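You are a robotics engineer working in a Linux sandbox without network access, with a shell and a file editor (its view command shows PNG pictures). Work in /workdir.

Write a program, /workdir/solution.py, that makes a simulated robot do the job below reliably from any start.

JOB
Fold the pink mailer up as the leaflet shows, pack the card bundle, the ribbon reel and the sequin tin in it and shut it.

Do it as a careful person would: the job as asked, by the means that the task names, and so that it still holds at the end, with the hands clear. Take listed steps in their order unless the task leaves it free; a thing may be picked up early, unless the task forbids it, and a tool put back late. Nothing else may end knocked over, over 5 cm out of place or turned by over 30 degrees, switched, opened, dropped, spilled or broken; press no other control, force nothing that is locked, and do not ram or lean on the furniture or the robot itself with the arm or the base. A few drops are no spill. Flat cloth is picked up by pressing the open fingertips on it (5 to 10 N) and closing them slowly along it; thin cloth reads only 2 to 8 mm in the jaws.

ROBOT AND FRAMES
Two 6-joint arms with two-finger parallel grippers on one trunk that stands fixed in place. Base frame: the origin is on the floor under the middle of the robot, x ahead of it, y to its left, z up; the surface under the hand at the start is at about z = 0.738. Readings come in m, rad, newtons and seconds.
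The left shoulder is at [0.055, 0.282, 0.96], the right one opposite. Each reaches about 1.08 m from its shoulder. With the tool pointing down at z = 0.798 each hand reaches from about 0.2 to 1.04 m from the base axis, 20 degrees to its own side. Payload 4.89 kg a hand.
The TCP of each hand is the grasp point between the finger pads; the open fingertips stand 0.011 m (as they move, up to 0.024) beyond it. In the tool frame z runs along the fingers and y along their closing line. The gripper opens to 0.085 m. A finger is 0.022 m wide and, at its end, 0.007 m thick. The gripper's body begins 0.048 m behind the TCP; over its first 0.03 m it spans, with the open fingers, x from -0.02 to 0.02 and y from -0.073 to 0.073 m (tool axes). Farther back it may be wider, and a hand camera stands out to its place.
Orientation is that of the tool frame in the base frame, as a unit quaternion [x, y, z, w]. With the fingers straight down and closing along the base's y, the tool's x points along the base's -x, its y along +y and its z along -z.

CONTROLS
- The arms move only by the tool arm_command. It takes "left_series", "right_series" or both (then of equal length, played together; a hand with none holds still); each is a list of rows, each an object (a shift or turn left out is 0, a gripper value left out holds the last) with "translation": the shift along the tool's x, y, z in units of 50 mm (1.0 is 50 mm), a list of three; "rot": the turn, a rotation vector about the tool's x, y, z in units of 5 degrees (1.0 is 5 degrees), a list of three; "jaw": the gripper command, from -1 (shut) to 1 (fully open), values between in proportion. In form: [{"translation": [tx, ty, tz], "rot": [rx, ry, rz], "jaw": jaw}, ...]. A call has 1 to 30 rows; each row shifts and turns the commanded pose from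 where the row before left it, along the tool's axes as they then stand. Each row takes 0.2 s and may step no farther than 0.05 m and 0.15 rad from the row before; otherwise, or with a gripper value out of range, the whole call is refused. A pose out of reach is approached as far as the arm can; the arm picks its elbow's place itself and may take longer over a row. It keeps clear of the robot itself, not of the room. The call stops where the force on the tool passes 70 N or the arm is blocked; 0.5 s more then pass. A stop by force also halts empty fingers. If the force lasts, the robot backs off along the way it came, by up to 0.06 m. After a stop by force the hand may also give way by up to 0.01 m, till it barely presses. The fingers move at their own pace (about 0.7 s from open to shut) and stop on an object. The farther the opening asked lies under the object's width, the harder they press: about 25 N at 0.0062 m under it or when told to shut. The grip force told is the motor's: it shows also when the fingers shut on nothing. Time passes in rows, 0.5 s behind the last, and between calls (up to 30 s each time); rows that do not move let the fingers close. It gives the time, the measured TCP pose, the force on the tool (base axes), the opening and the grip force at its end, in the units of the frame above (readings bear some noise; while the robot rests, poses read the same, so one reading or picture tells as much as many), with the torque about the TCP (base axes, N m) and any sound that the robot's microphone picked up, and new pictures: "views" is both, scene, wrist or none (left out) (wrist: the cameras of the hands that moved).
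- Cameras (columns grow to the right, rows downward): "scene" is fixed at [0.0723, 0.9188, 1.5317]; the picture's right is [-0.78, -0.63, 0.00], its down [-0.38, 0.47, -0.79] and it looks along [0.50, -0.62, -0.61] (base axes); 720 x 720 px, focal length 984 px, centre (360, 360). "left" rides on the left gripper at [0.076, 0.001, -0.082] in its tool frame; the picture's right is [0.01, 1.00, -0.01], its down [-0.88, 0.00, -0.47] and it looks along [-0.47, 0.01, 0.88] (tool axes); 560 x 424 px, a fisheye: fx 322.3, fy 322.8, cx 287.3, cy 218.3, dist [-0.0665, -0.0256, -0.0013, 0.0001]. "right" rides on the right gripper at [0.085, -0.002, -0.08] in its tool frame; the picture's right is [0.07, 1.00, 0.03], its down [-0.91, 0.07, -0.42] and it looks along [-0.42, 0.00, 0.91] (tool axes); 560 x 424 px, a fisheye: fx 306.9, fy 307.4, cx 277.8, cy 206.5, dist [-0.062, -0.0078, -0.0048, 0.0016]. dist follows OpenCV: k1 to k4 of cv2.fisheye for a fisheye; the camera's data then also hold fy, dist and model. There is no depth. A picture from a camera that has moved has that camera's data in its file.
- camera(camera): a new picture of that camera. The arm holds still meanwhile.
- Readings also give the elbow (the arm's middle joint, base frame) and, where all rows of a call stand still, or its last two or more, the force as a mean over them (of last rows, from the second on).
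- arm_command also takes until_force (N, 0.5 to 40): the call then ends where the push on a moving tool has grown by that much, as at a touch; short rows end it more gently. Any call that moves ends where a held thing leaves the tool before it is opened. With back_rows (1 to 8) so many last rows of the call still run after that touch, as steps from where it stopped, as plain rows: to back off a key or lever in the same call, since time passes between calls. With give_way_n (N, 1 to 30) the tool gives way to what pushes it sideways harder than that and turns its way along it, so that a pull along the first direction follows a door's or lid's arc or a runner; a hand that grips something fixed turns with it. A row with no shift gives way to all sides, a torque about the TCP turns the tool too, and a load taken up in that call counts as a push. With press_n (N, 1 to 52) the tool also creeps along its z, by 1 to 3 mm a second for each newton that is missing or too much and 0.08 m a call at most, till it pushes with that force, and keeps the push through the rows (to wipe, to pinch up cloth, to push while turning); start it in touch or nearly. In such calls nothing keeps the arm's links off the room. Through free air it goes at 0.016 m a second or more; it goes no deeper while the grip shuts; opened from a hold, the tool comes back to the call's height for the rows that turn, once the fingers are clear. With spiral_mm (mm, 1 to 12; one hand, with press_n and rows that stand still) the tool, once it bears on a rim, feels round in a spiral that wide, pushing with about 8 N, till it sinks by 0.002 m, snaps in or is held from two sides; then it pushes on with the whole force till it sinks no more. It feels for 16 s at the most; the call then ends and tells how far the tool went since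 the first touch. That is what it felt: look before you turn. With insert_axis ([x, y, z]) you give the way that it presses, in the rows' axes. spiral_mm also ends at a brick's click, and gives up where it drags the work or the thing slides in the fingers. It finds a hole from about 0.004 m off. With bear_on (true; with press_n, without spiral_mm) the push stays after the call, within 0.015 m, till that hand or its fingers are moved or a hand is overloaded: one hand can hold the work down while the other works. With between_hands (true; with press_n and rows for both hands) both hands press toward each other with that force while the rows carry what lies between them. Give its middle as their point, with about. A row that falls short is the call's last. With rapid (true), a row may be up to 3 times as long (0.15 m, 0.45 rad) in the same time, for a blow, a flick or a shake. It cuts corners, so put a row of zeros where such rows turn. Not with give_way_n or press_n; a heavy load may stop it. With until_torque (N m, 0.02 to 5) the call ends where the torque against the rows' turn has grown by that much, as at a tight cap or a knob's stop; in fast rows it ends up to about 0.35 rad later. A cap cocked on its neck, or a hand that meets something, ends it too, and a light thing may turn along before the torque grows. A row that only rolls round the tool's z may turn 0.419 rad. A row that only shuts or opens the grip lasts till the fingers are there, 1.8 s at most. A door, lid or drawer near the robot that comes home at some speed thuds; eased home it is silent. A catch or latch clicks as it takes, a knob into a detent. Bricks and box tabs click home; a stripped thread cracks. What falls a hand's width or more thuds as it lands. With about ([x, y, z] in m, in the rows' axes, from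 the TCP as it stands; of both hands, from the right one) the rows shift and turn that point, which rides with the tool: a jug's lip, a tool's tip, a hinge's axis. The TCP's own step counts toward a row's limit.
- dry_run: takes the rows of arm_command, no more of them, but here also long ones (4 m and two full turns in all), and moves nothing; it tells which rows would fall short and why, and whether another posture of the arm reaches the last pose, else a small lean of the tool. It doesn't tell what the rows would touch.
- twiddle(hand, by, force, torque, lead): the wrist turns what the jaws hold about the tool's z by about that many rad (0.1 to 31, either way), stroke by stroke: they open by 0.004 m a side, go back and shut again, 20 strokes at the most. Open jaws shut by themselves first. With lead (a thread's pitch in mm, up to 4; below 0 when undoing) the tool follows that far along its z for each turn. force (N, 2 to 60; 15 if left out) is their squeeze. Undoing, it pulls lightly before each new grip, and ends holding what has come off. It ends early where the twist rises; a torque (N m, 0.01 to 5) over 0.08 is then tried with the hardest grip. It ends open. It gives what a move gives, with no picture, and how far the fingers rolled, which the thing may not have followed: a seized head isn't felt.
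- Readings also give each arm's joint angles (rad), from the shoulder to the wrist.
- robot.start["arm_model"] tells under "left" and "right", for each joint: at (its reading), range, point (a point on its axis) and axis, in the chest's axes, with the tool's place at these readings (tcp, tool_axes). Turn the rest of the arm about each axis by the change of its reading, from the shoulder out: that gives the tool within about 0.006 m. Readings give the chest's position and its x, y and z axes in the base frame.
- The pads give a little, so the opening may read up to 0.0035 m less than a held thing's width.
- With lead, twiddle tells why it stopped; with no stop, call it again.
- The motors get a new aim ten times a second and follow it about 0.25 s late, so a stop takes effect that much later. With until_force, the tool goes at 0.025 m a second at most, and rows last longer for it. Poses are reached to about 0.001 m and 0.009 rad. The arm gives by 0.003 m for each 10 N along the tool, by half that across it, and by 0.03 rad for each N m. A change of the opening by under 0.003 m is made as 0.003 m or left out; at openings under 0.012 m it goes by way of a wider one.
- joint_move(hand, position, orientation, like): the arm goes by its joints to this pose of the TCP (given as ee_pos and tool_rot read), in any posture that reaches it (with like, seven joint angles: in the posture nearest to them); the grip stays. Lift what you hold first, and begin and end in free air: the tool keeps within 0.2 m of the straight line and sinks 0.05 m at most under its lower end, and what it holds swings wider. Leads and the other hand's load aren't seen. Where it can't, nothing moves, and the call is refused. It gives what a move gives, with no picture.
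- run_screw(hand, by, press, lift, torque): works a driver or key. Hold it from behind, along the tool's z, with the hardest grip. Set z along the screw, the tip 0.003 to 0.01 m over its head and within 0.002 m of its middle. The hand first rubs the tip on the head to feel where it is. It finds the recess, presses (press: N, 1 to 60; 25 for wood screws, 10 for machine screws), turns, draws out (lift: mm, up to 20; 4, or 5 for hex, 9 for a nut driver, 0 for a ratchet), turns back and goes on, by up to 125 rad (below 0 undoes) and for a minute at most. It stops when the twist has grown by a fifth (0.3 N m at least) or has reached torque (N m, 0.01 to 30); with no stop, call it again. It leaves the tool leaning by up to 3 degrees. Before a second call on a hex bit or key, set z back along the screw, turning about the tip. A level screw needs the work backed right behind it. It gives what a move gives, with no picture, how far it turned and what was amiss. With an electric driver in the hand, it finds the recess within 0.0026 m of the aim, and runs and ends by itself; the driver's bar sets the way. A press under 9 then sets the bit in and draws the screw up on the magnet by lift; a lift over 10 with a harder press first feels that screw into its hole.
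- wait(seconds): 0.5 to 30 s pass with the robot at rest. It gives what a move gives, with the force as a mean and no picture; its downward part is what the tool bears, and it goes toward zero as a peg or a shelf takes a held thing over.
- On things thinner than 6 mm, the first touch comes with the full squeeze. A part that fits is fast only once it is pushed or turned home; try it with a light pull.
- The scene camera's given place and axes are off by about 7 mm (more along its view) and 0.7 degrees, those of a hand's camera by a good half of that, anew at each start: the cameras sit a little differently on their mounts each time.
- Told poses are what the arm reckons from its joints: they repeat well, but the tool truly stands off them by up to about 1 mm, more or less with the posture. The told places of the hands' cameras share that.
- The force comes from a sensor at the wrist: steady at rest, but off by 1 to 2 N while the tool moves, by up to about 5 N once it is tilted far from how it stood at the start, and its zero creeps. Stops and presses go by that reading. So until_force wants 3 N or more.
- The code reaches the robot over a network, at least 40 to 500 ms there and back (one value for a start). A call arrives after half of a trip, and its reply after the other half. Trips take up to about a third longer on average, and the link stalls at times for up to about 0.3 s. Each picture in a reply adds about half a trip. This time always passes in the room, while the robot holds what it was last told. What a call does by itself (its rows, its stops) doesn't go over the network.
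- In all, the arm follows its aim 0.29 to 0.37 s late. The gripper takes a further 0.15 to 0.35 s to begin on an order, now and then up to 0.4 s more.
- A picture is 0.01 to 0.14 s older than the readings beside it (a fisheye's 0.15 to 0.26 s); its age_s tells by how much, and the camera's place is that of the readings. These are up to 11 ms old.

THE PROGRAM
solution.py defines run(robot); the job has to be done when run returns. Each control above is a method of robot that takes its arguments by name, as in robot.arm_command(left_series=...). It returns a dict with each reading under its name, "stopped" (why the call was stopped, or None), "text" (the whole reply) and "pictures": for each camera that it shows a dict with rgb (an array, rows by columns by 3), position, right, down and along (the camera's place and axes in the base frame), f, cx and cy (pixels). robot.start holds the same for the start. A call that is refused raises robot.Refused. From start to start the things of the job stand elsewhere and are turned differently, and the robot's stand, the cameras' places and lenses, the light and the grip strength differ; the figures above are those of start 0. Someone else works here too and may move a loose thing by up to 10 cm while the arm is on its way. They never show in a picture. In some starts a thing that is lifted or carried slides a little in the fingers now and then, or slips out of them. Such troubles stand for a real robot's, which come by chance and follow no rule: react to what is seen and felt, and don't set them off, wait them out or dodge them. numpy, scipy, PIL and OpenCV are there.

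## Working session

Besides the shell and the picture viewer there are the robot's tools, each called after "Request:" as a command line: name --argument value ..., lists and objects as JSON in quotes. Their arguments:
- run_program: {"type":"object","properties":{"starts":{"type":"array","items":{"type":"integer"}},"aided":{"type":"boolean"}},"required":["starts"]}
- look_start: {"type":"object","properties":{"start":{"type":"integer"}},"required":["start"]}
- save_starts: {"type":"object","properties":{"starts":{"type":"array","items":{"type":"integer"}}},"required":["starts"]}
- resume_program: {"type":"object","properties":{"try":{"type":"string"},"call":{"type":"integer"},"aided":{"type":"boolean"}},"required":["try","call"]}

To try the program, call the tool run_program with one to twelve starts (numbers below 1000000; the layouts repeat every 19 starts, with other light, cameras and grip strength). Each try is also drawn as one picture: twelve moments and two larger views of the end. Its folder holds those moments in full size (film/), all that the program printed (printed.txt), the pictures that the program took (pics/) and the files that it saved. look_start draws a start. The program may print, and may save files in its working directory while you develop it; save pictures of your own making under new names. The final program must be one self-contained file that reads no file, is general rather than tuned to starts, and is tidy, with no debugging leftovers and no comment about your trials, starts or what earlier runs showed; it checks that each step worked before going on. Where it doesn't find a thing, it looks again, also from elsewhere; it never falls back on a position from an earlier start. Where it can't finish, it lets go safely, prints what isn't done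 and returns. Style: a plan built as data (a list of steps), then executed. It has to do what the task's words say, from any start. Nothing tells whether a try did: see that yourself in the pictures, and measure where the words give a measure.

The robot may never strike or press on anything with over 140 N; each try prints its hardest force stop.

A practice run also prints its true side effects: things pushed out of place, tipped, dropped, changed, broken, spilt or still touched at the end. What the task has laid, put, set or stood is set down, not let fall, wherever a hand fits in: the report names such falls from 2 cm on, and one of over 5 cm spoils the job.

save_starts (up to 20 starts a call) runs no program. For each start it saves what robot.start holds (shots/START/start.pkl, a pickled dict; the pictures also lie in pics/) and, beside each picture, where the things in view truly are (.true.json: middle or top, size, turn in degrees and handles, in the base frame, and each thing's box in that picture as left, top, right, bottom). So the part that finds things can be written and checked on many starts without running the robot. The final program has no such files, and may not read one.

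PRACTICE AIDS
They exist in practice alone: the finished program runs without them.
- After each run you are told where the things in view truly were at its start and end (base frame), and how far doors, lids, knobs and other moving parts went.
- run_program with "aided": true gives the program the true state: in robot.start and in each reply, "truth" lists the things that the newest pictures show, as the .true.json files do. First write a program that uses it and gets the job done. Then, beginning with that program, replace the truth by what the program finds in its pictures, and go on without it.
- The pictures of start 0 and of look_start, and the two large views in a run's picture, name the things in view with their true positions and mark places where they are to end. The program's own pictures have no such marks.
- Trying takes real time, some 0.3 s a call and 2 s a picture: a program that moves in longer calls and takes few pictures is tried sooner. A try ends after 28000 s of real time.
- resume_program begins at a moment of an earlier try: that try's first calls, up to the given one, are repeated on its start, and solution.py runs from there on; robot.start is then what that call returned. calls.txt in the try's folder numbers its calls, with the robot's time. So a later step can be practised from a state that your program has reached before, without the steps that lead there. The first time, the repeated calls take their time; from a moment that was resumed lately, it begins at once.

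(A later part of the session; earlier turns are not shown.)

```bash
cd /workdir && ls runs | tail -20 && cat runs/064_start132/printed.txt && tail -30 runs/064_start132/calls.txt | cut -c1-260 && dev/k '064_*'
```

```text
062_start93
063_start100
063_start102
063_start104
063_start105
063_start107
063_start108
063_start110
063_start95
063_start96
063_start97
064_start117
064_start118
064_start120
064_start122
064_start125
064_start128
064_start130
064_start131
064_start132
Could not raise the right side wall: stopped in row 3 (right hand): the arm was blocked (forearm on something outside); the commanded pose is now the measured one
Could not raise the right side wall: stopped in row 3 (right hand): the arm was blocked (forearm on something outside); the commanded pose is now the measured one
Could not raise the right side wall: stopped in row 3 (right hand): the arm was blocked (forearm on something outside); the commanded pose is now the measured one
Could not raise the right side wall: stopped in row 3 (right hand): the arm was blocked (forearm on something outside); the commanded pose is now the measured one
Not done: raise the right side wall; roll the right side wall over; roll the left side wall over; slide the mailer to where its lid is in reach; pack the card bundle; pack the ribbon reel; pack the sequin tin; fold the lid's left wing; fold the lid's right wing; fold the tuck flap; shut the lid.
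72 236.8 s arm_command
73 238.0 s arm_command
74 239.2 s arm_command
75 243.0 s arm_command
76 248.7 s arm_command
77 250.7 s arm_command
78 252.7 s arm_command
79 255.5 s arm_command
80 256.9 s arm_command
81 261.3 s arm_command
82 265.0 s wait
83 267.4 s arm_command
84 268.8 s arm_command
85 271.7 s arm_command
86 277.0 s arm_command
87 279.5 s arm_command
88 280.8 s arm_command
89 283.6 s arm_command
90 288.8 s arm_command
91 291.2 s arm_command
92 292.8 s arm_command
93 295.6 s arm_command
94 300.9 s arm_command
95 302.6 s arm_command
96 304.2 s arm_command
97 307.2 s arm_command
98 312.5 s arm_command
99 315.0 s arm_command
100 316.6 s arm_command
101 319.4 s arm_command
```

```bash
cd /workdir && wc -l src/*.py solution.py && cat src/e_fold.py
```

```text
   286 src/a_core.py
   178 src/b_mailer.py
   267 src/c_vision.py
    90 src/c_visiongifts.py
   162 src/d_moves.py
   271 src/e_fold.py
   154 src/f_pack.py
    90 src/g_lid.py
   108 src/g_place.py
    73 src/h_plan.py
  1679 solution.py
  3358 total


# --------------------------------------------------------- the tray's folds

OVERFOLD = 133      # a crease keeps only some of its fold, so walls are folded this far
SETTING_TIME = 6    # and held there for this many seconds


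def prise_up(job, side, wall, holding, last, squeeze):
    """Lifts a wall by a cut edge to the angle last. holding(mailer, side, angle) is the hand's pose on the way.

    A flat wall follows by friction alone, so the finger first pushes on the edge with the force squeeze.
    """
    arms, mailer = job.arms, job.mailer
    panel, edge, normal = cut_edge(mailer, wall, side)
    outward, clear = mailer.axes @ normal, max(0, mailer.folded(panel, edge)[2] - 0.025)
    first = np.degrees(np.arcsin(clear / (abs(edge[0]) - mailer.width / 2)))
    path = [holding(mailer, side, angle) for angle in first + np.linspace(0, 1, 22) ** 2 * (last - first)]
    foot, offset = path[0].shifted(outward * 0.007), -outward * 0.006
    approach(job, {side: foot.shifted(UP * 0.006)}, 0.04)
    if not clear:
        foot = arms.aim[side] if arms.feel(side, -UP * 0.01, 3) else foot
        arms.press(side, -outward, squeeze, [foot.shifted(-UP * 0.001)], 0.003, rest=10)
        offset = foot.at - path[0].at
    arms.move({side: [pose.shifted(offset) for pose in path[1:]]}, step=0.02)
    arms.resync(side)


def pushing(mailer, panel, point, angle, axes):
    """The pose in which shut fingertips, behind a point of a panel, hold it at this angle."""
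    inward = mailer.placing(panel, {panel: angle})[0] @ UP
    corner = axes @ (np.tanh(4 * inward @ axes) * [PAD_HALF, PAD_THICK, 0])
    return mailer.pose(mailer.folded(panel, point, {panel: angle}) - corner, axes)


def lifting(mailer, wall, point, angle, lean):
    """The pose in which shut fingers that lean outward have their narrow face under a point of a wall."""
    out = mailer.hinge(wall)[2]
    axes = tool_axes(out, out, lean)
    return mailer.pose(mailer.folded(wall, point, {wall: angle}) + axes[:, 0] * PAD_HALF, axes)


def cut_edge(mailer, wall, side):
    """Where a long wall is lifted: a panel, a point on its edge, and that edge's normal."""
    if wall == FRONT:
        return FRONT, np.array([-mailer.width / 2 - mailer.height, side * (NOTCH + 0.009), 0]), -U
    tip, root = mailer.outline(("wing", side))[-2:] * (1, 1, 0)
    return ("wing", side), root + 0.62 * (tip - root), unit(np.cross(tip - root, side * UP))


def wing_lift(mailer, side, angle):
    """The pose in which the outer one of two open fingers holds the back wall at this angle by the lid's wing.

    One corner of the fingertip takes the edge off the table. The hand rolls about that corner till
    the other one reaches well below the edge, and turns so that this one takes over.
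    """
    _, edge, normal = cut_edge(mailer, BACK, side)
    slant, opening = abs(heading(normal)), 0.07
    roll, yaw = np.interp(angle, (0, 0.7, 4), (0, 2, 22)), np.interp(angle, (4, 8, 50, 85), (slant - 6, slant + 2, slant, 10))
    axes = turn(UP, side * yaw) @ turn(V, 4) @ tool_axes(-side * V, side * V, roll)
    touch = axes @ (-PAD_HALF, -side * opening / 2, -2 * PAD_HALF * np.tan(np.radians(roll)))
    return mailer.pose(mailer.folded(BACK, edge, {BACK: angle}) - touch, axes, opening)


def front_lift(mailer, side, angle):
    """The pose in which shut fingers hold the front wall at this angle. They change corners as in wing_lift."""
    edge = cut_edge(mailer, FRONT, side)[1]
    roll, yaw = np.interp(angle, (0, 1.5, 8), (0, 2, 16)), np.interp(angle, (8, 13), (6, -2))
    lean, share = np.interp(angle, (18, 50), (0, 20)), np.interp(angle, (45, 80), (0, 1))
    axes = turn(UP, side * yaw) @ turn(-V, lean) @ tool_axes(-U, side * V, roll)
    point = edge + share * np.array([0.22 * mailer.height, side * 0.015, 0])
    return mailer.pose(mailer.folded(FRONT, point, {FRONT: angle}) + axes @ (PAD_HALF, side * PAD_THICK, 0), axes)


def wing_grip(mailer, side, angle):
    """The pose of a hand that has a flat wing in its jaws, with the back wall at this angle."""
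    point = [mailer.lid_line + 0.53 * mailer.width, side * (mailer.wing_line + mailer.wing_depth - 0.041), BOARD / 2]
    axes = turn(-V, angle - 90) @ tool_axes(-side * V, side * V, 50)
    return mailer.pose(mailer.folded(BACK, point, {BACK: angle}), axes)


def share_back_wall(job):
    """The hand that raises the back wall, the pose in which the other one holds the floor, and the room to spare."""
    arms, mailer, choices = job.arms, job.mailer, []
    for side in HAND:
        poses = [wing_lift(mailer, side, angle) for angle in (0, 30, 60, 90)]
        spare = room(job, side, poses + [wing_grip(mailer, side, OVERFOLD + 4)])
        spot = np.array([-0.02, -side * 0.03, BOARD + 0.006])
        home = mailer.axes.T @ arms.homeward(-side, mailer.world(spot))
        for way, lean in product((home, unit(home - side * V)), (20, 5)):
            hold = mailer.pose(spot, tool_axes(way, way, lean))
            gaps = [arms.gap({side: pose, -side: hold}) for pose in poses]
            gaps.append(arms.gap({side: standby(job, side), -side: hold.shifted(UP * 0.1)}))
            choices.append((side, hold, min(spare, arms.slack(-side, [hold]), min(gaps) - 0.01)))
    return max(choices, key=lambda choice: choice[2])


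def raise_back_wall(job):
    arms, mailer = job.arms, job.mailer
    side, hold, _ = share_back_wall(job)
    approach(job, {-side: hold})
    arms.bear_down(-side, 36)
    prise_up(job, side, BACK, wing_lift, 85, 9.5)
    arms.move({side: [wing_grip(mailer, side, 90).shifted(mailer.axes @ U * -0.02).opened(0.05)]}, step=0.01)
    pinch(job, side, wing_grip(mailer, side, 90), "the lid's wing")
    mailer.folds[BACK] = 90
    arms.travel({-side: [arms.aim[-side].backed(0.05), standby(job, -side)]})
    arms.move({side: [wing_grip(mailer, side, angle) for angle in np.linspace(90, OVERFOLD + 4, 7)[1:]]})
    arms.wait(SETTING_TIME)
    arms.move({side: [wing_grip(mailer, side, angle) for angle in np.linspace(OVERFOLD, 78, 8)]})
    arms.set_jaws(side, 0.06)


def raise_front_wall(job):
    arms, mailer, side = job.arms, job.mailer, -job.near
    spot = [mailer.width / 2 - 0.037, -side * 0.01, BOARD + 0.01]
    farthest = min(OVERFOLD - 2, 90 + np.degrees(np.arcsin(min(1, (mailer.width - 0.076) / mailer.height))))
    approach(job, {-side: mailer.pose(spot, tool_axes(-side * V, -side * V, 27))})
    arms.bear_down(-side, 41)
    prise_up(job, side, FRONT, front_lift, 70, 4 * mailer.length / mailer.height)
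    over = [front_lift(mailer, side, angle) for angle in np.linspace(70, farthest, 7)]
    arms.move({side: over[1:]}, step=0.012)
    arms.wait(SETTING_TIME)
    arms.travel({side: over[::-2] + [over[0].shifted(mailer.axes @ U * -0.01)]}, step=0.03)


def ear_sweep(mailer, ear):
    """The poses in which a fingertip swings an ear in, well past square, keeping clear of the lid's wing."""
    kind, side = ear
    end, dodges = (1, (20, 20, 28)) if kind == "back ear" else (-1, (15, 5, -5))
    point = [end * (mailer.width / 2 + mailer.height - 0.033), side * (mailer.ear_line + mailer.ear_length - 0.014), 0]
    poses = []
    for angle in (-35, 0, 25, 50, 75, 100, 120, 140, 160):
        dodge, lean = (np.interp(angle, (0, 100, 150), values) for values in (dodges, (47, 47, 30)))
        axes = turn(-end * V, dodge) @ tool_axes(toward(side * 120), side * V, lean)
        poses.append(pushing(mailer, ear, point, angle, axes))
    return poses


def bracing(mailer, side):
    """The pose of a hand just over the floor, with its linkage spread to keep the long walls from passing upright."""
    return mailer.pose([0, side * 0.03, BOARD + 0.009], tool_axes(side * V, side * V, 15), mailer.width + 0.008 - 2 * HEEL)


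def fold_ears(job, side):
    arms, mailer = job.arms, job.mailer
    ears = [("back ear", side), ("front ear", side)]
    beside = mailer.pose([0, side * (mailer.length / 2 + 0.1), mailer.height], tool_axes(toward(side * 120), side * V, 40))
    approach(job, {-side: bracing(mailer, -side), side: beside})
    arms.bear_down(-side, 30)
    for ear in ears:
        if mailer.folds.get(ear, 0) < 80:
            sweep = ear_sweep(mailer, ear)
            arms.travel({side: [beside, sweep[0].shifted(mailer.axes @ (0, side * 0.05, 0.025)), sweep[0]]})
            arms.move({side: sweep[1:]}, step=0.015)
            arms.wait(SETTING_TIME / 2)
            arms.move({side: sweep[-2:-6:-1]}, step=0.03)
            mailer.folds[ear] = 88
            arms.travel({side: [sweep[-5].backed(0.06)]})


def front_grip(mailer, side, angle):
    """The pose of a hand that has the front wall in its jaws at this angle."""
    spot = mailer.folded(FRONT, [-mailer.width / 2 - mailer.height + 0.032, side * 0.04, BOARD / 2], {FRONT: angle})
    return mailer.pose(spot, turn(V, angle - 90) @ tool_axes(side * V, side * V, 10))


def raise_side_wall(job, side):
    """The other hand tips the mailer by its front wall, so that a fingertip gets under the side panel."""
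    arms, mailer = job.arms, job.mailer
    wall, out = ("outer", side), side * V

    def under(angle, inset):
        return lifting(mailer, wall, out * (mailer.side_end - inset), angle, 35)

    *grips, grip = (front_grip(mailer, -side, angle) for angle in np.linspace(mailer.folds[FRONT], 77, 4))
    approach(job, {-side: grips[0].opened(0.06), side: under(6.5, -0.02)})
    pinch(job, -side, grips[0], "the front wall")
    pivot, tilt = mailer.world(-out * mailer.roll_line), turn(mailer.axes @ U, side * 5.5)
    arms.move({-side: [*grips, grip, Pose(pivot + tilt @ (grip.at - pivot), tilt @ grip.axes)]}, step=0.006)
    arms.move({side: [under(9, 0.012)]}, step=0.015)
    arms.move({side: [under(angle, 0.018) for angle in (20, 35, 50, 65, 80, 92, 102)],
               -side: [arms.aim[-side], grip]}, step=0.015)
    arms.wait(SETTING_TIME / 2)
    arms.move({side: [under(75, 0.018), under(48, 0.015), under(40, -0.03)]}, step=0.03)
    arms.set_jaws(-side, 0.03)


def square_walls(job, side):
    """Fingertips on like spots of the two ears of this side draw the long walls upright, and keep them so."""
    arms, mailer = job.arms, job.mailer
    spot = np.array([mailer.width / 2 + mailer.height - 0.012, side * (mailer.ear_line + 0.8 * mailer.ear_length), 0])
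    front, back = mailer.folded(("front ear", side), spot * (-1, 1, 1))[0], mailer.folded(("back ear", side), spot)[0]
    middle, span = (front + back) / 2, min(OPEN, back - front - PAD_THICK)
    approach(job, {side: mailer.pose([middle, side * mailer.ear_line, mailer.height + 0.016], tool_axes(side * V), span)}, 0.07)
    arms.press(side, -UP, 10, [], 0.002, rest=6)
    for opening, share in zip(np.linspace(span, 0.028, 5)[1:], (0.6, 0.4, 0, 0)):
        arms.press(side, -UP, 10, [arms.aim[side].shifted(mailer.axes @ U * -middle * share).opened(opening)], 0.002, rest=4)
    arms.press(side, -UP, 18, [], 0.002, rest=6)
    if mailer.local(arms.tip(side))[2] < mailer.height - 0.03 or arms.opening(side) > 0.045:
        raise Failed("the fingertips missed the ears")
    # The ears now stand on the floor, and the walls lean in too far for a rim to fit between them.
    arms.resync(side)
    level = arms.aim[side].at[2] + 0.04 * mailer.width
    for _ in range(3):
        arms.move({side: [arms.aim[side].shifted(UP * (level - arms.pose(side).at[2]))]}, step=0.002)


def rolling(mailer, side, angle):
    """The pose in which the inner one of two open fingers has a side wall rolled in by this angle in all."""
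    folds = {("outer", side): min(angle, 90), ("rim", side): np.clip(angle - 90, 0, 90),
             ("inner", side): max(angle - 180, 0)}
    reach = np.interp(angle, (190, 235), (0.04, min(mailer.height - 0.011, 0.058)))
    back_of_finger = PAD_THICK * (angle <= 180)
    touch = mailer.folded(("inner", side), side * (mailer.roll_line + RIM + reach + back_of_finger) * V, folds)
    opening = 0.058 if angle <= 180 else mailer.length / 2 + 0.008 - side * touch[1]
    axes = turn(-V, 8) @ tool_axes(-U, side * V, max(0, 90 - angle) / 2)
    return mailer.pose(touch + side * axes[:, 1] * (back_of_finger + opening / 2) + UP * 0.0025, axes, opening)


def scooping(mailer, side, angle):
    """The pose in which the outer finger holds a side wall that is already creased at this angle, and the other is over it."""
    axes = turn(-V, 8) @ tool_axes(-U, side * V, np.interp(angle, (45, 90), (50, 35)))
    touch = mailer.folded(("outer", side), side * (mailer.roll_line - 0.015) * V, {("outer", side): angle})
    return mailer.pose(touch - side * axes[:, 1] * OPEN / 2, axes, OPEN)


def side_grip(mailer, side, depth):
    """The pose of a hand that has a double side wall this deep in its jaws."""
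    return mailer.pose([0, side * mailer.ear_line, mailer.height - depth], tool_axes(-U, -U, 8))


def roll_side_wall(job, side):
    arms, mailer = job.arms, job.mailer
    other_done = mailer.rolled(-side)
    if mailer.rolled(side):
        return
    if other_done:
        approach(job, {-side: side_grip(mailer, -side, 0.03).opened(0.03)})
        arms.set_jaws(-side, 0)
    else:
        square_walls(job, -side)
    mailer.folds.update({FRONT: 88, BACK: 88})
    if mailer.springy(("rim", side)):
        path = [scooping(mailer, side, angle) for angle in range(30, 91, 15)] + [rolling(mailer, side, 185)]
    else:
        path = [rolling(mailer, side, angle) for angle in range(30, 171, 20)]
    clicks = arms.clicks
    arms.travel({side: [path[0].backed(0.1).shifted(UP * 0.1), path[0].backed(0.1), path[0]]})
    arms.move({side: path[1:]}, step=0.01)
    mailer.folds.update({("outer", side): 52, ("rim", side): 35, ("inner", side): 70})
    if arms.move({side: [rolling(mailer, side, angle) for angle in range(185, 246, 15)]}, step=0.005, until_force=20):
        raise Failed("the side wall's rim is blocked")
    deep = side_grip(mailer, side, min(mailer.height - 0.012, 0.057))
    for _ in range(3):
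        arms.move({side: [deep]}, step=0.002, rest=4)
        arms.feel(side, -UP * 0.016, 26)
        if arms.clicks - clicks >= 2:
            break
        arms.move({side: [deep.opened(0.025)]}, step=0.004)
    over = side_grip(mailer, side, -0.012)
    arms.set_jaws(side, 0.03)
    arms.travel({side: [over.opened(0.03), over.shifted(mailer.axes @ V * -side * 0.002)]}, rest=3)
    arms.feel(side, -UP * 0.02, 8)
    arms.press(side, -UP, 42, [], 0.002, rest=8)
    arms.travel({side: [over.backed(0.02)]})
    if other_done:
        arms.set_jaws(-side, 0.03)
    if arms.clicks == clicks:
        raise Failed("the side wall's tabs did not click home")
    mailer.folds.update({FRONT: 90, BACK: 89, **{(kind, side): 90 for kind in ("front ear", "back ear", "rim", "inner")}})
```

View /tmp/a.png

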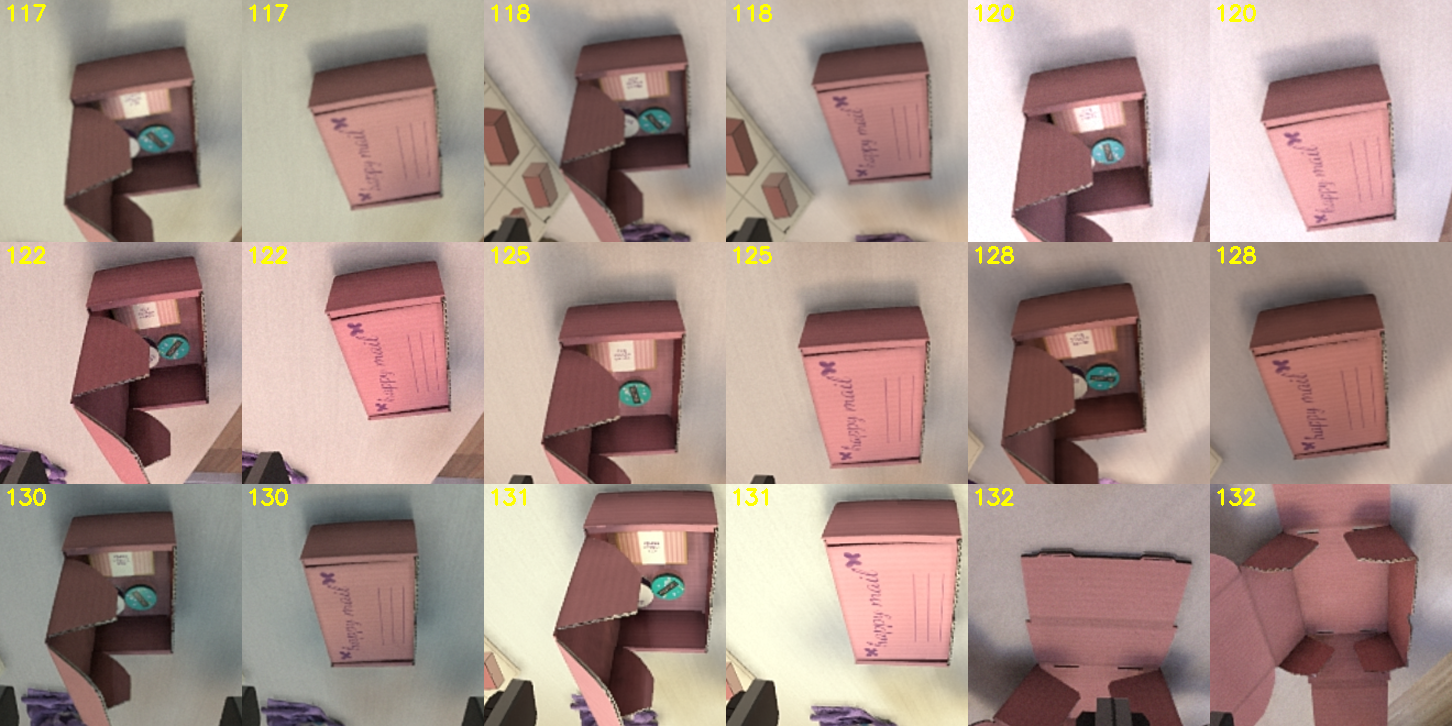

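```bash
cd /workdir && ls runs/064_start132 runs/064_start132/film runs/064_start132/pics && cat src/a_core.py src/d_moves.py src/g_place.py src/h_plan.py
```

```text
runs/064_start132:
calls.txt
film
film.png
pics
printed.txt
solution.py

runs/064_start132/film:
00_0s.png
01_32s.png
02_50s.png
03_84s.png
04_112s.png
05_139s.png
06_170s.png
07_196s.png
08_239s.png
09_277s.png
10_301s.png
11_320s.png

runs/064_start132/pics:
000_left.json
000_left.png
000_right.json
000_right.png
000_scene.json
000_scene.png
001_left.json
001_left.png
001_right.json
001_right.png
003_left.json
003_left.png
003_right.json
003_right.png
004_left.json
004_left.png
004_right.json
004_right.png
006_left.json
006_left.png
006_right.json
006_right.png
006_scene.json
006_scene.png
007_left.json
007_left.png
007_right.json
007_right.png
007_scene.json
007_scene.png
008_left.json
008_left.png
008_right.json
008_right.png
008_scene.json
008_scene.png
009_left.json
009_left.png
009_scene.json
009_scene.png
014_right.json
014_right.png
014_scene.json
014_scene.png
031_left.json
031_left.png
031_right.json
031_right.png
031_scene.json
031_scene.png
032_left.json
032_left.png
032_right.json
032_right.png
032_scene.json
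032_scene.png
038_left.json
038_left.png
038_right.json
038_right.png
038_scene.json
038_scene.png
039_left.json
039_left.png
039_right.json
039_right.png
039_scene.json
039_scene.png
040_left.json
040_left.png
040_scene.json
040_scene.png
044_right.json
044_right.png
044_scene.json
044_scene.png
054_left.json
054_left.png
054_right.json
054_right.png
054_scene.json
054_scene.png
055_left.json
055_left.png
055_right.json
055_right.png
055_scene.json
055_scene.png
071_left.json
071_left.png
071_right.json
071_right.png
071_scene.json
071_scene.png
072_left.json
072_left.png
072_right.json
072_right.png
072_scene.json
072_scene.png
073_left.json
073_left.png
073_right.json
073_right.png
073_scene.json
073_scene.png
090_left.json
090_left.png
090_right.json
090_right.png
090_scene.json
090_scene.png
091_left.json
091_left.png
091_right.json
091_right.png
091_scene.json
091_scene.png
092_left.json
092_left.png
092_right.json
092_right.png
092_scene.json
092_scene.png
102_left.json
102_left.png
102_right.json
102_right.png
102_scene.json
102_scene.png
103_left.json
103_left.png
103_right.json
103_right.png
103_scene.json
103_scene.png
106_left.json
106_left.png
106_right.json
106_right.png
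106_scene.json
106_scene.png
107_left.json
107_left.png
107_right.json
107_right.png
107_scene.json
107_scene.png
110_left.json
110_left.png
110_right.json
110_right.png
110_scene.json
110_scene.png
111_left.json
111_left.png
111_right.json
111_right.png
111_scene.json
111_scene.png
114_left.json
114_left.png
114_right.json
114_right.png
114_scene.json
114_scene.png
115_left.json
115_left.png
115_right.json
115_right.png
115_scene.json
115_scene.png
118_left.json
118_left.png
118_right.json
118_right.png
118_scene.json
118_scene.png
"""Folds a roll-end mailer from its flat blank, packs three gifts in it and shuts it."""
import re
from contextlib import suppress
from dataclasses import dataclass, field, replace
from itertools import product
from typing import Callable, NamedTuple, Optional

import cv2
import numpy as np
from scipy import ndimage, signal
from scipy.optimize import least_squares
from scipy.spatial.transform import Rotation

# Lengths are in metres, forces in newtons and angles in degrees.
# The mailer's frame lies on the table under the middle of its floor: U points
# from the front wall to the back wall and V to the left. A side is +1 (left) or -1.
U, V, UP = np.eye(3)
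LEFT, RIGHT = 1, -1
HAND = {LEFT: "left", RIGHT: "right"}

OPEN = 0.085            # widest opening of the jaws
PAD_HALF = 0.011        # half the width of a finger
PAD_THICK = 0.007       # thickness of a fingertip
HEEL = 0.032            # how far a finger's linkage stands out behind its pad
CAMERA = (0.08, 0, -0.08)    # about where a hand's camera sits in its tool frame
TABLE = 0.738           # about how high the table is
TRAY = 0.006            # thickness of the gifts' tray
BOARD = 0.0025          # thickness of the card
NOTCH = 0.011           # radius of the thumb notch in the front wall
RIM = 0.0066            # width of the strip on top of a double side wall


class Failed(Exception):
    """A step did not come out as it should."""


# ---------------------------------------------------------------- geometry

def unit(vector):
    vector = np.asarray(vector, float)
    return vector / np.linalg.norm(vector)


def turn(axis, degrees):
    return Rotation.from_rotvec(unit(axis) * np.radians(degrees)).as_matrix()


def heading(vector):
    return float(np.degrees(np.arctan2(vector[1], vector[0])))


def toward(degrees):
    return turn(UP, degrees) @ U


def wrapped(degrees, period=360.0):
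    return (degrees + period / 2) % period - period / 2


def tool_axes(camera_side, lean_to=U, lean=0.0):
    """Fingers down, the camera on the given side, and the wrist leant over toward lean_to."""
    x = unit(camera_side)
    upright = np.column_stack([x, np.cross(-UP, x), -UP])
    return turn(np.cross(UP, lean_to), lean) @ upright


def tilt_and_heading(axes):
    """The rotation vector that leans upright fingers to these axes, and the heading of the camera before that."""
    tilt = Rotation.align_vectors([axes[:, 2]], [-UP])[0]
    return tilt.as_rotvec(), heading(tilt.inv().apply(axes[:, 0]))


def tip_length(opening):
    """How far the fingertips stand beyond the TCP at this opening."""
    return np.sqrt(0.0575 ** 2 - (opening / 2 - 0.0056) ** 2) - 0.0331


class Pose(NamedTuple):
    """A place and axes of the TCP in the base frame, and the opening asked (None keeps it)."""
    at: np.ndarray
    axes: np.ndarray
    opening: Optional[float] = None

    def shifted(self, by):
        return self._replace(at=self.at + by)

    def backed(self, distance):
        return self.shifted(-distance * self.axes[:, 2])

    def opened(self, opening):
        return self._replace(opening=opening)


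def tip_pose(point, axes, opening=0.0):
    """The pose that has the middle between the fingertips at this point."""
    return Pose(np.asarray(point, float) - axes[:, 2] * tip_length(opening), axes, opening)


# -------------------------------------------------------------------- arms

class Arms:
    """Plays paths of poses as rows of arm_command, and keeps track of the commanded poses."""

    WRIST, LINK, OFFSET = 0.242, 0.100, 0.133    # TCP to wrist, wrist link, sideways offset
    BONE = 0.41                                  # length of the upper arm and of the forearm
    FOLDED, STRETCHED = 0.19, 0.805              # usable distances from shoulder to forearm's end
    GIVE = 0.0004                                # how far the fingertips give sideways for each newton

    def __init__(self, robot):
        self.robot = robot
        self.reply = robot.start
        self.clicks = 0
        self.aim = {side: self.pose(side) for side in HAND}
        chest = np.array(robot.start["chest position"])
        self.base = {side: chest + robot.start["arm_model"][name]["point"][0] for side, name in HAND.items()}

    def pose(self, side):
        name = HAND[side]
        return Pose(np.array(self.reply[name + "_ee_pos"]),
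                    Rotation.from_quat(self.reply[name + "_tool_rot"]).as_matrix())

    def force(self, side):
        return np.array(self.reply[HAND[side] + "_ft_force"])

    def opening(self, side):
        return self.reply[HAND[side] + "_opening"]

    def gripping(self, side):
        return self.opening(side) > 0.0005 and self.reply[HAND[side] + "_finger_force"] > 5

    def tip(self, side):
        pose = self.pose(side)
        return pose.at + pose.axes[:, 2] * tip_length(self.opening(side))

    def homeward(self, side, point):
        """The level direction from a point to this arm's base."""
        return unit((self.base[side] - point) * [1, 1, 0])

    def posture(self, side, pose):
        """Where the wrist's middle and the forearm's end are with the hand at this pose, and how far it is rolled."""
        wrist = pose.at - self.WRIST * pose.axes[:, 2]
        out = wrist - self.base[side]
        swing = np.degrees(np.arcsin(min(1.0, self.OFFSET / np.hypot(*out[:2]))))
        across = toward(heading(out) + side * swing + 90)
        link = -unit(np.cross(pose.axes[:, 2], across))
        return wrist, wrist + side * self.OFFSET * across + self.LINK * link, heading(link @ pose.axes)

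    def slack(self, side, poses):
        """How much reach is to spare at the worst of these poses; below 0 it is out of reach."""
        spare = []
        for pose in poses:
            wrist, forearm, roll = self.posture(side, pose)
            span = np.linalg.norm(forearm - self.base[side])
            spare += [self.STRETCHED - span, span - self.FOLDED, (170 - abs(roll)) * 0.003,
                      np.hypot(*(wrist - self.base[side])[:2]) - self.FOLDED]
        return min(spare)

    def easiest(self, side, choices):
        """The first of these lists of poses that is well within reach, or else the one that comes nearest."""
        return max(choices, key=lambda poses: min(self.slack(side, poses), 0.02))

    def within_reach(self, side, pose):
        """A pose in free air, shifted toward the arm's base or away from it as far as it takes to reach it."""
        home = self.homeward(side, pose.at)
        shifted = (pose.shifted(home * nearer) for nearer in sorted(np.arange(-0.06, 0.15, 0.005), key=abs))
        return next((each for each in shifted if self.slack(side, [each]) >= 0), pose)

    def bulk(self, side, pose):
        """The middles and radii of balls that cover the hand and the forearm."""
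        wrist, forearm, _ = self.posture(side, pose)
        half = (forearm - self.base[side]) / 2
        rise = unit(np.cross(np.cross(half, UP), half)) * np.sqrt(max(0.0, self.BONE ** 2 - half @ half))
        finger = (pose.opening or 0.0) / 2
        hand = np.array([(0, 0, -0.1, 0.043), (0, 0, -0.16, 0.043), (*CAMERA, 0.03), (-0.045, 0, -0.12, 0.02)] + [
            (0, way * y, z, radius) for way in (-1, 1)
            for y, z, radius in ((finger + 0.003, 0.008, 0.012), (finger + 0.016, -0.035, 0.02), (0.047, -0.07, 0.02))])
        arm = np.vstack([np.linspace(wrist, forearm, 4), np.linspace(forearm, forearm - half + rise, 7)])
        return np.vstack([pose.at + hand[:, :3] @ pose.axes.T, arm]), np.append(hand[:, 3], np.full(len(arm), 0.055))

    def gap(self, poses):
        """How far apart the two arms are at {side: pose}."""
        (left, left_radii), (right, right_radii) = (self.bulk(side, poses[side]) for side in HAND)
        return (np.linalg.norm(left[:, None] - right, axis=2) - left_radii[:, None] - right_radii).min()

    def resync(self, *sides):
        for side in sides:
            self.aim[side] = self.pose(side)

    def _leg(self, side, start, goal):
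        """The place, tilt and heading at the start, and their change, with the wrist rolling the way that it can."""
        first, last = (np.hstack([pose.at, *tilt_and_heading(pose.axes)]) for pose in (start, goal))
        change, roll = last - first, self.posture(side, goal)[2] - self.posture(side, start)[2]
        change[6] = roll + wrapped(change[6] - roll)
        return first, change

    def steps(self, paths, step):
        """Cuts paths into one pose a row. The hands reach the poses of the same number together."""
        steps = {side: [self.aim[side]] for side in paths}
        for index in range(max(map(len, paths.values()))):
            goals = {side: path[min(index, len(path) - 1)] for side, path in paths.items()}
            legs = {side: self._leg(side, steps[side][-1], goal) for side, goal in goals.items()}
            count = 1 + int(max(max(np.linalg.norm(change[:3]) / step,
                                    (np.linalg.norm(change[3:6]) + np.radians(abs(change[6]))) / 0.148)
                                for _, change in legs.values()))
            for side, (first, change) in legs.items():
                for state in np.linspace(first, first + change, count + 1)[1:]:
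                    axes = Rotation.from_rotvec(state[3:6]).as_matrix() @ tool_axes(toward(state[6]))
                    steps[side].append(Pose(state[:3], axes, goals[side].opening))
        return {side: poses[1:] for side, poses in steps.items()}

    def _row(self, side, goal):
        at, axes, _ = self.aim[side]
        row = {"translation": (axes.T @ (goal.at - at) / 0.05).tolist(),
               "rot": (Rotation.from_matrix(axes.T @ goal.axes).as_rotvec(degrees=True) / 5).tolist()}
        if goal.opening is not None:
            row["jaw"] = float(np.clip(2 * goal.opening / OPEN - 1, -1, 1))
        self.aim[side] = goal.opened(None)
        return row

    def _take(self, reply):
        self.reply = reply
        self.clicks += reply["text"].count("click")

    def move(self, paths, step=0.045, rest=0, views=None, carrying=False, **options):
        """Moves the hands along {side: poses}, by at most step a row, and then rests for some rows.

        Gives True if until_force ended the move.
        """
        steps = {side: poses + (poses or [self.aim[side]])[-1:] * rest
                 for side, poses in self.steps(paths, step).items()}
        total = max(map(len, steps.values()))
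        for first in range(0, total, 30):
            series = {HAND[side] + "_series": [self._row(side, pose) for pose in poses[first:first + 30]]
                      for side, poses in steps.items()}
            if views and first + 30 >= total:
                series["views"] = views
            try:
                self._take(self.robot.arm_command(**series, **options))
            except self.robot.Refused as refusal:
                self.resync(*HAND)
                raise Failed(str(refusal)) from refusal
            stopped = self.reply["stopped"] or ("out of reach" in self.reply["text"] and "a pose was out of reach")
            if not stopped:
                continue
            self.resync(*HAND)
            if "until_force" in options and "as much as was asked" in stopped:
                return True
            if carrying or "left the tool" not in stopped:
                raise Failed(stopped)
            # Card that only lay against both fingers has come off them: go on.
            done = first + int(re.search(r"row (\d+)", stopped + " row 1").group(1)) - 1
            remaining = {side: poses[min(done, total - 1):] for side, poses in steps.items()}
            return self.move(remaining, step * 1.01, 0, views, **options)
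        return False

    def travel(self, paths, **options):
        """A move that ends in free air, where the readings tell the commanded poses anew."""
        self.move(paths, **options)
        self.resync(*paths)

    def feel(self, side, shift, force, step=0.002):
        """Moves a hand straight until it touches; gives whether it did."""
        return self.move({side: [self.aim[side].shifted(shift)]}, step=step, until_force=force)

    def press(self, side, way, force, path, step, **options):
        """Plays a path while the hand keeps up a push in the given direction."""
< truncated lines 468-514 >
...a_side), job.arms.homeward(side, target + offset)

    def looking(nearer):
        eye = target + offset + nearer * home
        axes = Rotation.align_vectors([target - eye], [upright @ (-0.36, 0, 1)])[0].as_matrix() @ upright
        return [Pose(eye - axes @ CAMERA, axes, OPEN)]

    return job.arms.easiest(side, map(looking, sorted(np.arange(-0.2, 0.41, 0.04), key=abs)))[0]


def outward(job, side):
    """The level direction from the mailer to where this hand waits."""
    return toward(np.clip(job.mailer.yaw, 0, 30) + side * 97)


def standby(job, side):
    """Where a hand waits: to its own side of the mailer, with its camera on it."""
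    out = outward(job, side)
    return view_pose(job, side, job.mailer.origin + UP * 0.05, 0.29 * (out + UP), out)


def room(job, side, poses):
    """How much a hand has to spare at these poses, of its reach and of its gap to the gifts."""
    balls, radii = map(np.concatenate, zip(*(job.arms.bulk(side, pose) for pose in poses)))
    return min(job.arms.slack(side, poses), *((gift.distances(balls) - radii).min() for gift in job.gifts.values()))


def approach(job, goals, height=0.1):
    """Brings hands down to {side: pose} from this height over it, if from there the mailer is still in its place."""
    job.arms.travel({side: [job.arms.within_reach(side, pose.shifted(UP * height))] for side, pose in goals.items()},
                    rest=1, views="both")
    if has_moved(job.mailer, job.views()):
        raise Failed("the mailer has been moved")
    job.arms.travel({side: [pose] for side, pose in goals.items()})


def withdraw(job):
    """Draws both hands back along their fingers and on to standby, where they take pictures."""
    arms, level = job.arms, job.mailer.origin[2] + job.mailer.top + 0.025
    for hindered in range(3):
        clear = {side: aim.backed(np.clip(level - arms.tip(side)[2], 0, 0.1)).shifted(UP * 0.03 * hindered)
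                 for side, aim in arms.aim.items()}
        with suppress(Failed):
            return arms.travel({side: [arms.within_reach(side, clear[side]), standby(job, side)] for side in HAND},
                               rest=2, views="both")
    raise Failed("the hands cannot get clear")


def let_go(job):
    """Sets a held gift down, opens the hands that hold something, and eases both off what they touch."""
    arms = job.arms
    arms.resync(*HAND)
    for side in filter(arms.gripping, HAND):
        with suppress(Failed):
            if arms.opening(side) > 0.035 and all(map(job.mailer.rolled, HAND)):
                arms.feel(side, UP * (job.mailer.origin[2] - arms.tip(side)[2]), 4, step=0.005)
            arms.set_jaws(side, min(OPEN, arms.opening(side) + 0.02))
    with suppress(Failed):
        arms.travel({side: [aim.backed(0.03)] for side, aim in arms.aim.items()}, step=0.01)


def pinch(job, side, pose, what):
    """Shuts a hand at this pose on one layer of card."""
    job.arms.move({side: [pose.opened(0)]}, rest=5)
    if not 0.0005 < job.arms.opening(side) < 0.006:
        raise Failed(f"{what} is not in the jaws")


def survey_poses(job, side):
    """Views of the blank from near and far, with the camera on different sides of the hand."""
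    mailer, out = job.mailer, outward(job, side)
    ahead, middle = np.cross(out, side * UP), mailer.world(U * 0.06)
    return [view_pose(job, side, middle, 0.2 * out - 0.1 * ahead + 0.44 * UP, -ahead - out),
            view_pose(job, side, mailer.origin + 0.07 * out, 0.11 * out - 0.06 * ahead + 0.23 * UP, 0.3 * out - ahead),
            view_pose(job, side, mailer.world(U * 0.17), 0.16 * out - 0.1 * ahead + 0.26 * UP, out - ahead),
            standby(job, side)]


def lookouts(job, views, spot):
    """Gives these views, and then others from high over the table, first as far ahead as a spot on it."""
    yield views
    for farther, aside in ((0, 0.2), (-0.17, 0.16), (0.2, 0.16), (0, 0.28)):
        ahead = np.clip(spot[0] + farther, 0.4, 0.95)
        poses = {side: view_pose(job, side, np.array([ahead, side * aside, spot[2]]), 0.46 * UP - 0.07 * U, -U) for side in HAND}
        job.arms.travel({side: [job.arms.within_reach(side, aim.shifted(UP * max(0, spot[2] + 0.3 - aim.at[2]))), poses[side]]
                         for side, aim in job.arms.aim.items()}, rest=2, views="both")
        yield job.views()


def find_mailer(job, model):
    """Looks all over the table for a mailer that is folded about as this model is."""
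    for views in lookouts(job, job.views(), model.origin):
        found = search(model, views)
        if overlap(found, views) > 1500:
            return found
    raise Failed("the mailer is not to be seen")


def find_gifts(job, views):
    """Looks all over the table for the gifts that are still to be packed. The next one must be found anew."""
    names = [name for name in GIFTS if name not in job.packed]
    table, found = job.mailer.origin[2], {}
    ahead = job.gifts[names[0]].top[0] if job.gifts else job.mailer.origin[0]
    for views in lookouts(job, views, (ahead, 0, table)):
        found.update(spot_gifts([name for name in names if name not in found], views, (0.65, 0, table + TRAY + GIFT_HEIGHT), 0.48))
        if names[0] in found and len({**job.gifts, **found}) == len(GIFTS):
            return job.gifts.update(found)
    raise Failed(f"the {next(name for name in names if name not in found)} is not to be seen")


def survey(job):
    """Finds the blank, measures it and the cameras' mounts in views from all round, and finds the gifts."""
    job.mailer = find_mailer(job, job.mailer or Mailer(np.array([0.6, 0, TABLE]), 0, *USUAL_MAILER))
    views = job.views()[:2]
    for number, poses in enumerate(zip(*(survey_poses(job, side) for side in HAND))):
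        job.arms.travel({side: [pose] for side, pose in zip(HAND, poses)}, rest=2, views="wrist" if number < 3 else "both")
        views += job.views()
    mailer, agreeing = fit_mailer(job.mailer, views, (0.025, 0.012, 0.005, 0.003), survey=True)
    if agreeing < 1400:
        for camera in job.cameras.values():
            camera.mount[:] = 0
        raise Failed("the views of the blank do not agree")
    job.mailer = mailer
    find_gifts(job, views)
    job.gift_side = LEFT if job.gifts[BUNDLE].top[1] > mailer.origin[1] else RIGHT


def review(job, worked=()):
    """Takes the hands away and measures where the mailer is now and how its panels stand."""
    for _ in range(3):
        withdraw(job)
        found = measure(job.mailer, job.views(), worked)
        job.mailer = found or find_mailer(job, job.mailer)
        if found:
            return
    raise Failed("the mailer does not look as it should")


# ------------------------------------------------------ placing the mailer

ENOUGH = 0.02       # room to spare that is worth sliding the mailer for
ELBOW_ROOM = 0.5    # the arms are cramped with the mailer nearer than this to their bases
TRAY_REACH = 0.095  # the gifts' tray ends within this distance of their middles


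def part_way(start, goal, share):
    """The mailer on its way from start to goal. It goes sideways first, and ahead and round later."""
    origin = start.origin + (goal.origin - start.origin) * (share ** 2, 1 - (1 - share) ** 2, 0)
    return replace(start, origin=origin, yaw=start.yaw + wrapped(goal.yaw - start.yaw) * share ** 2)


def sliding(job, side, goal):
    """The poses of a hand that goes along just over a side panel while the mailer moves to where goal lies."""
    arms, mailer = job.arms, job.mailer
    if mailer.rolled(side):
        spot = [-0.02, side * mailer.ear_line, mailer.height + 0.012]
    else:
        spot = [-0.01, side * (mailer.length / 2 + 0.045), BOARD + 0.012]
    places = [part_way(mailer, goal, share) for share in np.linspace(0, 1, 13)]
    home, out = places[8].axes.T @ arms.homeward(side, places[8].world(spot)), side * V
    return arms.easiest(side, ([place.pose(spot, tool_axes(home, way, 18)) for place in places]
                               for way in (out + home, home, out, out - home)))


def slide(job, goal):
    """Presses a hand on each side panel and slides the mailer to where goal lies."""
    arms, paths = job.arms, {side: sliding(job, side, goal) for side in HAND}
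    approach(job, {side: path[0] for side, path in paths.items()})
    for side in HAND:
        if not arms.feel(side, -UP * 0.02, 4):
            raise Failed("a hand found nothing to press on")
    arms.move({side: [pose.shifted(arms.aim[side].at - path[0].at - UP * 0.003) for pose in path]
               for side, path in paths.items()}, step=0.008)
    job.mailer = replace(job.mailer, origin=goal.origin, yaw=goal.yaw)
    review(job)


def seek_room(job, spare, shifts, yaws):
    """Slides the mailer by one of these shifts and to one of these yaws, no more than it takes to have room to spare."""
    mailer, tops = job.mailer, np.array([gift.top for gift in job.gifts.values()])
    closest = min(TRAY_REACH, *mailer.distances(tops)) - 0.002

    def effort(place):
        return np.hypot(np.linalg.norm(place.origin - mailer.origin), 0.001 * (place.yaw - mailer.yaw))

    def merit(place):
        if any(part_way(mailer, place, share).distances(tops).min() < closest for share in (0.25, 0.5, 0.75, 1)):
            return -np.inf
        return min(spare(replace(job, mailer=place)), *(job.arms.slack(side, sliding(job, side, place)) for side in HAND))

    best, most = mailer, -np.inf
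    for place in sorted((replace(mailer, origin=mailer.origin + shift, yaw=yaw) for shift, yaw in product(shifts, yaws)),
                        key=effort):
        found = merit(place)
        if found > most + 0.004:
            best, most = place, found
        if most >= ENOUGH - 0.004:
            break
    for _ in range(3 if effort(best) > 0.002 else 0):
        slide(job, best)
        if spare(job) > min(0, most - 0.01):
            break


def from_gifts(job):
    """The level direction from the gifts to the mailer."""
    return unit((job.mailer.origin - np.mean([gift.top for gift in job.gifts.values()], axis=0)) * (1, 1, 0))


def room_for_walls(job):
    mailer = replace(job.mailer, folds={FRONT: 72, BACK: 80})
    spare = [np.hypot(*(mailer.origin - base)[:2]) - ELBOW_ROOM for base in job.arms.base.values()]
    for side in HAND:
        spare.append(room(job, side, [
            *ear_sweep(mailer, ("back ear", side))[::4], *ear_sweep(mailer, ("front ear", side))[::4],
            bracing(mailer, side), front_grip(mailer, side, 60), side_grip(mailer, side, 0),
            lifting(mailer, ("outer", side), side * V * (mailer.side_end + 0.03), 5, 35)]))
    return min(spare)


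def room_to_finish(job):
    job = replace(job, mailer=replace(job.mailer, folds={BACK: 88}))
    poses = {side: [*wing_sweep(job.mailer, side, 165)[::3], *tuck_grips(job, side, [0])] for side in HAND}
    poses[job.gift_side] += [setting_pose(job, name) for name in job.gifts]
    return min(job.arms.slack(side, [pose.shifted(UP * 0.04) for pose in poses[side]]) for side in HAND)


def place_blank(job):
    """The flat blank is wide, so it is hardly shifted."""
    shifts = np.outer((0, 0.02, 0.04, 0.06), V * np.sign(from_gifts(job)[1]))
    seek_room(job, lambda placed: share_back_wall(placed)[2], shifts, np.linspace(np.clip(job.mailer.yaw, -5, 45), 0, 4))


def place_for_walls(job):
    """With its lid off the table the mailer can move back. It hardly moves toward the table's near edge."""
    shifts = [U * ahead + V * np.sign(from_gifts(job)[1]) * aside
              for ahead, aside in product(np.arange(-0.04, 0.17, 0.02), np.arange(0, 0.15, 0.02))]
    seek_room(job, room_for_walls, shifts, np.linspace(np.clip(job.mailer.yaw, 0, 30), 3, 3))


def place_for_lid(job):
    """The mailer is small now, and the table surely goes on toward the gifts."""
    shifts = np.outer(np.arange(0, 0.11, 0.02), -from_gifts(job))
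    seek_room(job, room_to_finish, shifts, np.linspace(np.clip(job.mailer.yaw, -8, 12), 0, 3))


# ---------------------------------------------------------------- the plan

class Step(NamedTuple):
    what: str
    act: Callable
    args: tuple = ()
    folds: dict = {}    # {panel: (the angle at which it should rest afterward, the least that will do)}


def ears(side):
    return {(kind, side): (88, 70) for kind in ("back ear", "front ear")}


PLAN = [
    Step("find and measure the blank and the gifts", survey),
    Step("lay the blank where its back wall is in reach", place_blank),
    Step("raise the back wall", raise_back_wall, (), {BACK: (75, 55)}),
    Step("slide the mailer to where its other walls are in reach", place_for_walls),
    Step("raise the front wall", raise_front_wall, (), {FRONT: (72, 55)}),
    Step("fold the left ears in", fold_ears, (LEFT,), ears(LEFT)),
    Step("fold the right ears in", fold_ears, (RIGHT,), ears(RIGHT)),
    Step("raise the left side wall", raise_side_wall, (LEFT,), {("outer", LEFT): (52, 38)}),
    Step("raise the right side wall", raise_side_wall, (RIGHT,), {("outer", RIGHT): (52, 38)}),
    Step("roll the right side wall over", roll_side_wall, (RIGHT,), {("outer", RIGHT): (90, 70)}),
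    Step("roll the left side wall over", roll_side_wall, (LEFT,), {("outer", LEFT): (90, 70)}),
    Step("slide the mailer to where its lid is in reach", place_for_lid),
    Step("pack the card bundle", pack, (BUNDLE,)),
    Step("pack the ribbon reel", pack, (REEL,)),
    Step("pack the sequin tin", pack, (TIN,)),
    Step("fold the lid's left wing", fold_wing, (LEFT,), {("wing", LEFT): (95, 85)}),
    Step("fold the lid's right wing", fold_wing, (RIGHT,), {("wing", RIGHT): (95, 85)}),
    Step("fold the tuck flap", fold_tuck, (), {TUCK: (50, 33)}),
    Step("shut the lid", shut_lid, (), {LID: (91, 88), TUCK: (90, 60)}),
]
ATTEMPTS = 4


def attempt(job, step):
    """Does a step once, and looks at what came of it."""
    try:
        step.act(job, *step.args)
        job.mailer.folds.update({panel: usual for panel, (usual, _) in step.folds.items()})
    except Failed:
        let_go(job)
        raise
    finally:
        if job.mailer:
            review(job, list(step.folds))
    for panel, (_, least) in step.folds.items():
        if job.mailer.folds[panel] < least:
            raise Failed(f"the {panel[0]} panel stands at only {job.mailer.folds[panel]:.0f} degrees")


def carry_out(job, step):
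    """Gives whether a step got done."""
    for _ in range(ATTEMPTS):
        try:
            attempt(job, step)
            return True
        except Failed as trouble:
            print(f"Could not {step.what}: {trouble}")
    return False


def run(robot):
    job = Job(Arms(robot), {name: Camera(picture) for name, picture in robot.start["pictures"].items()})
    for number, step in enumerate(PLAN):
        if not carry_out(job, step):
            print("Not done: " + "; ".join(step.what for step in PLAN[number:]) + ".")
            return
    print("The mailer is folded, packed and shut.")
```

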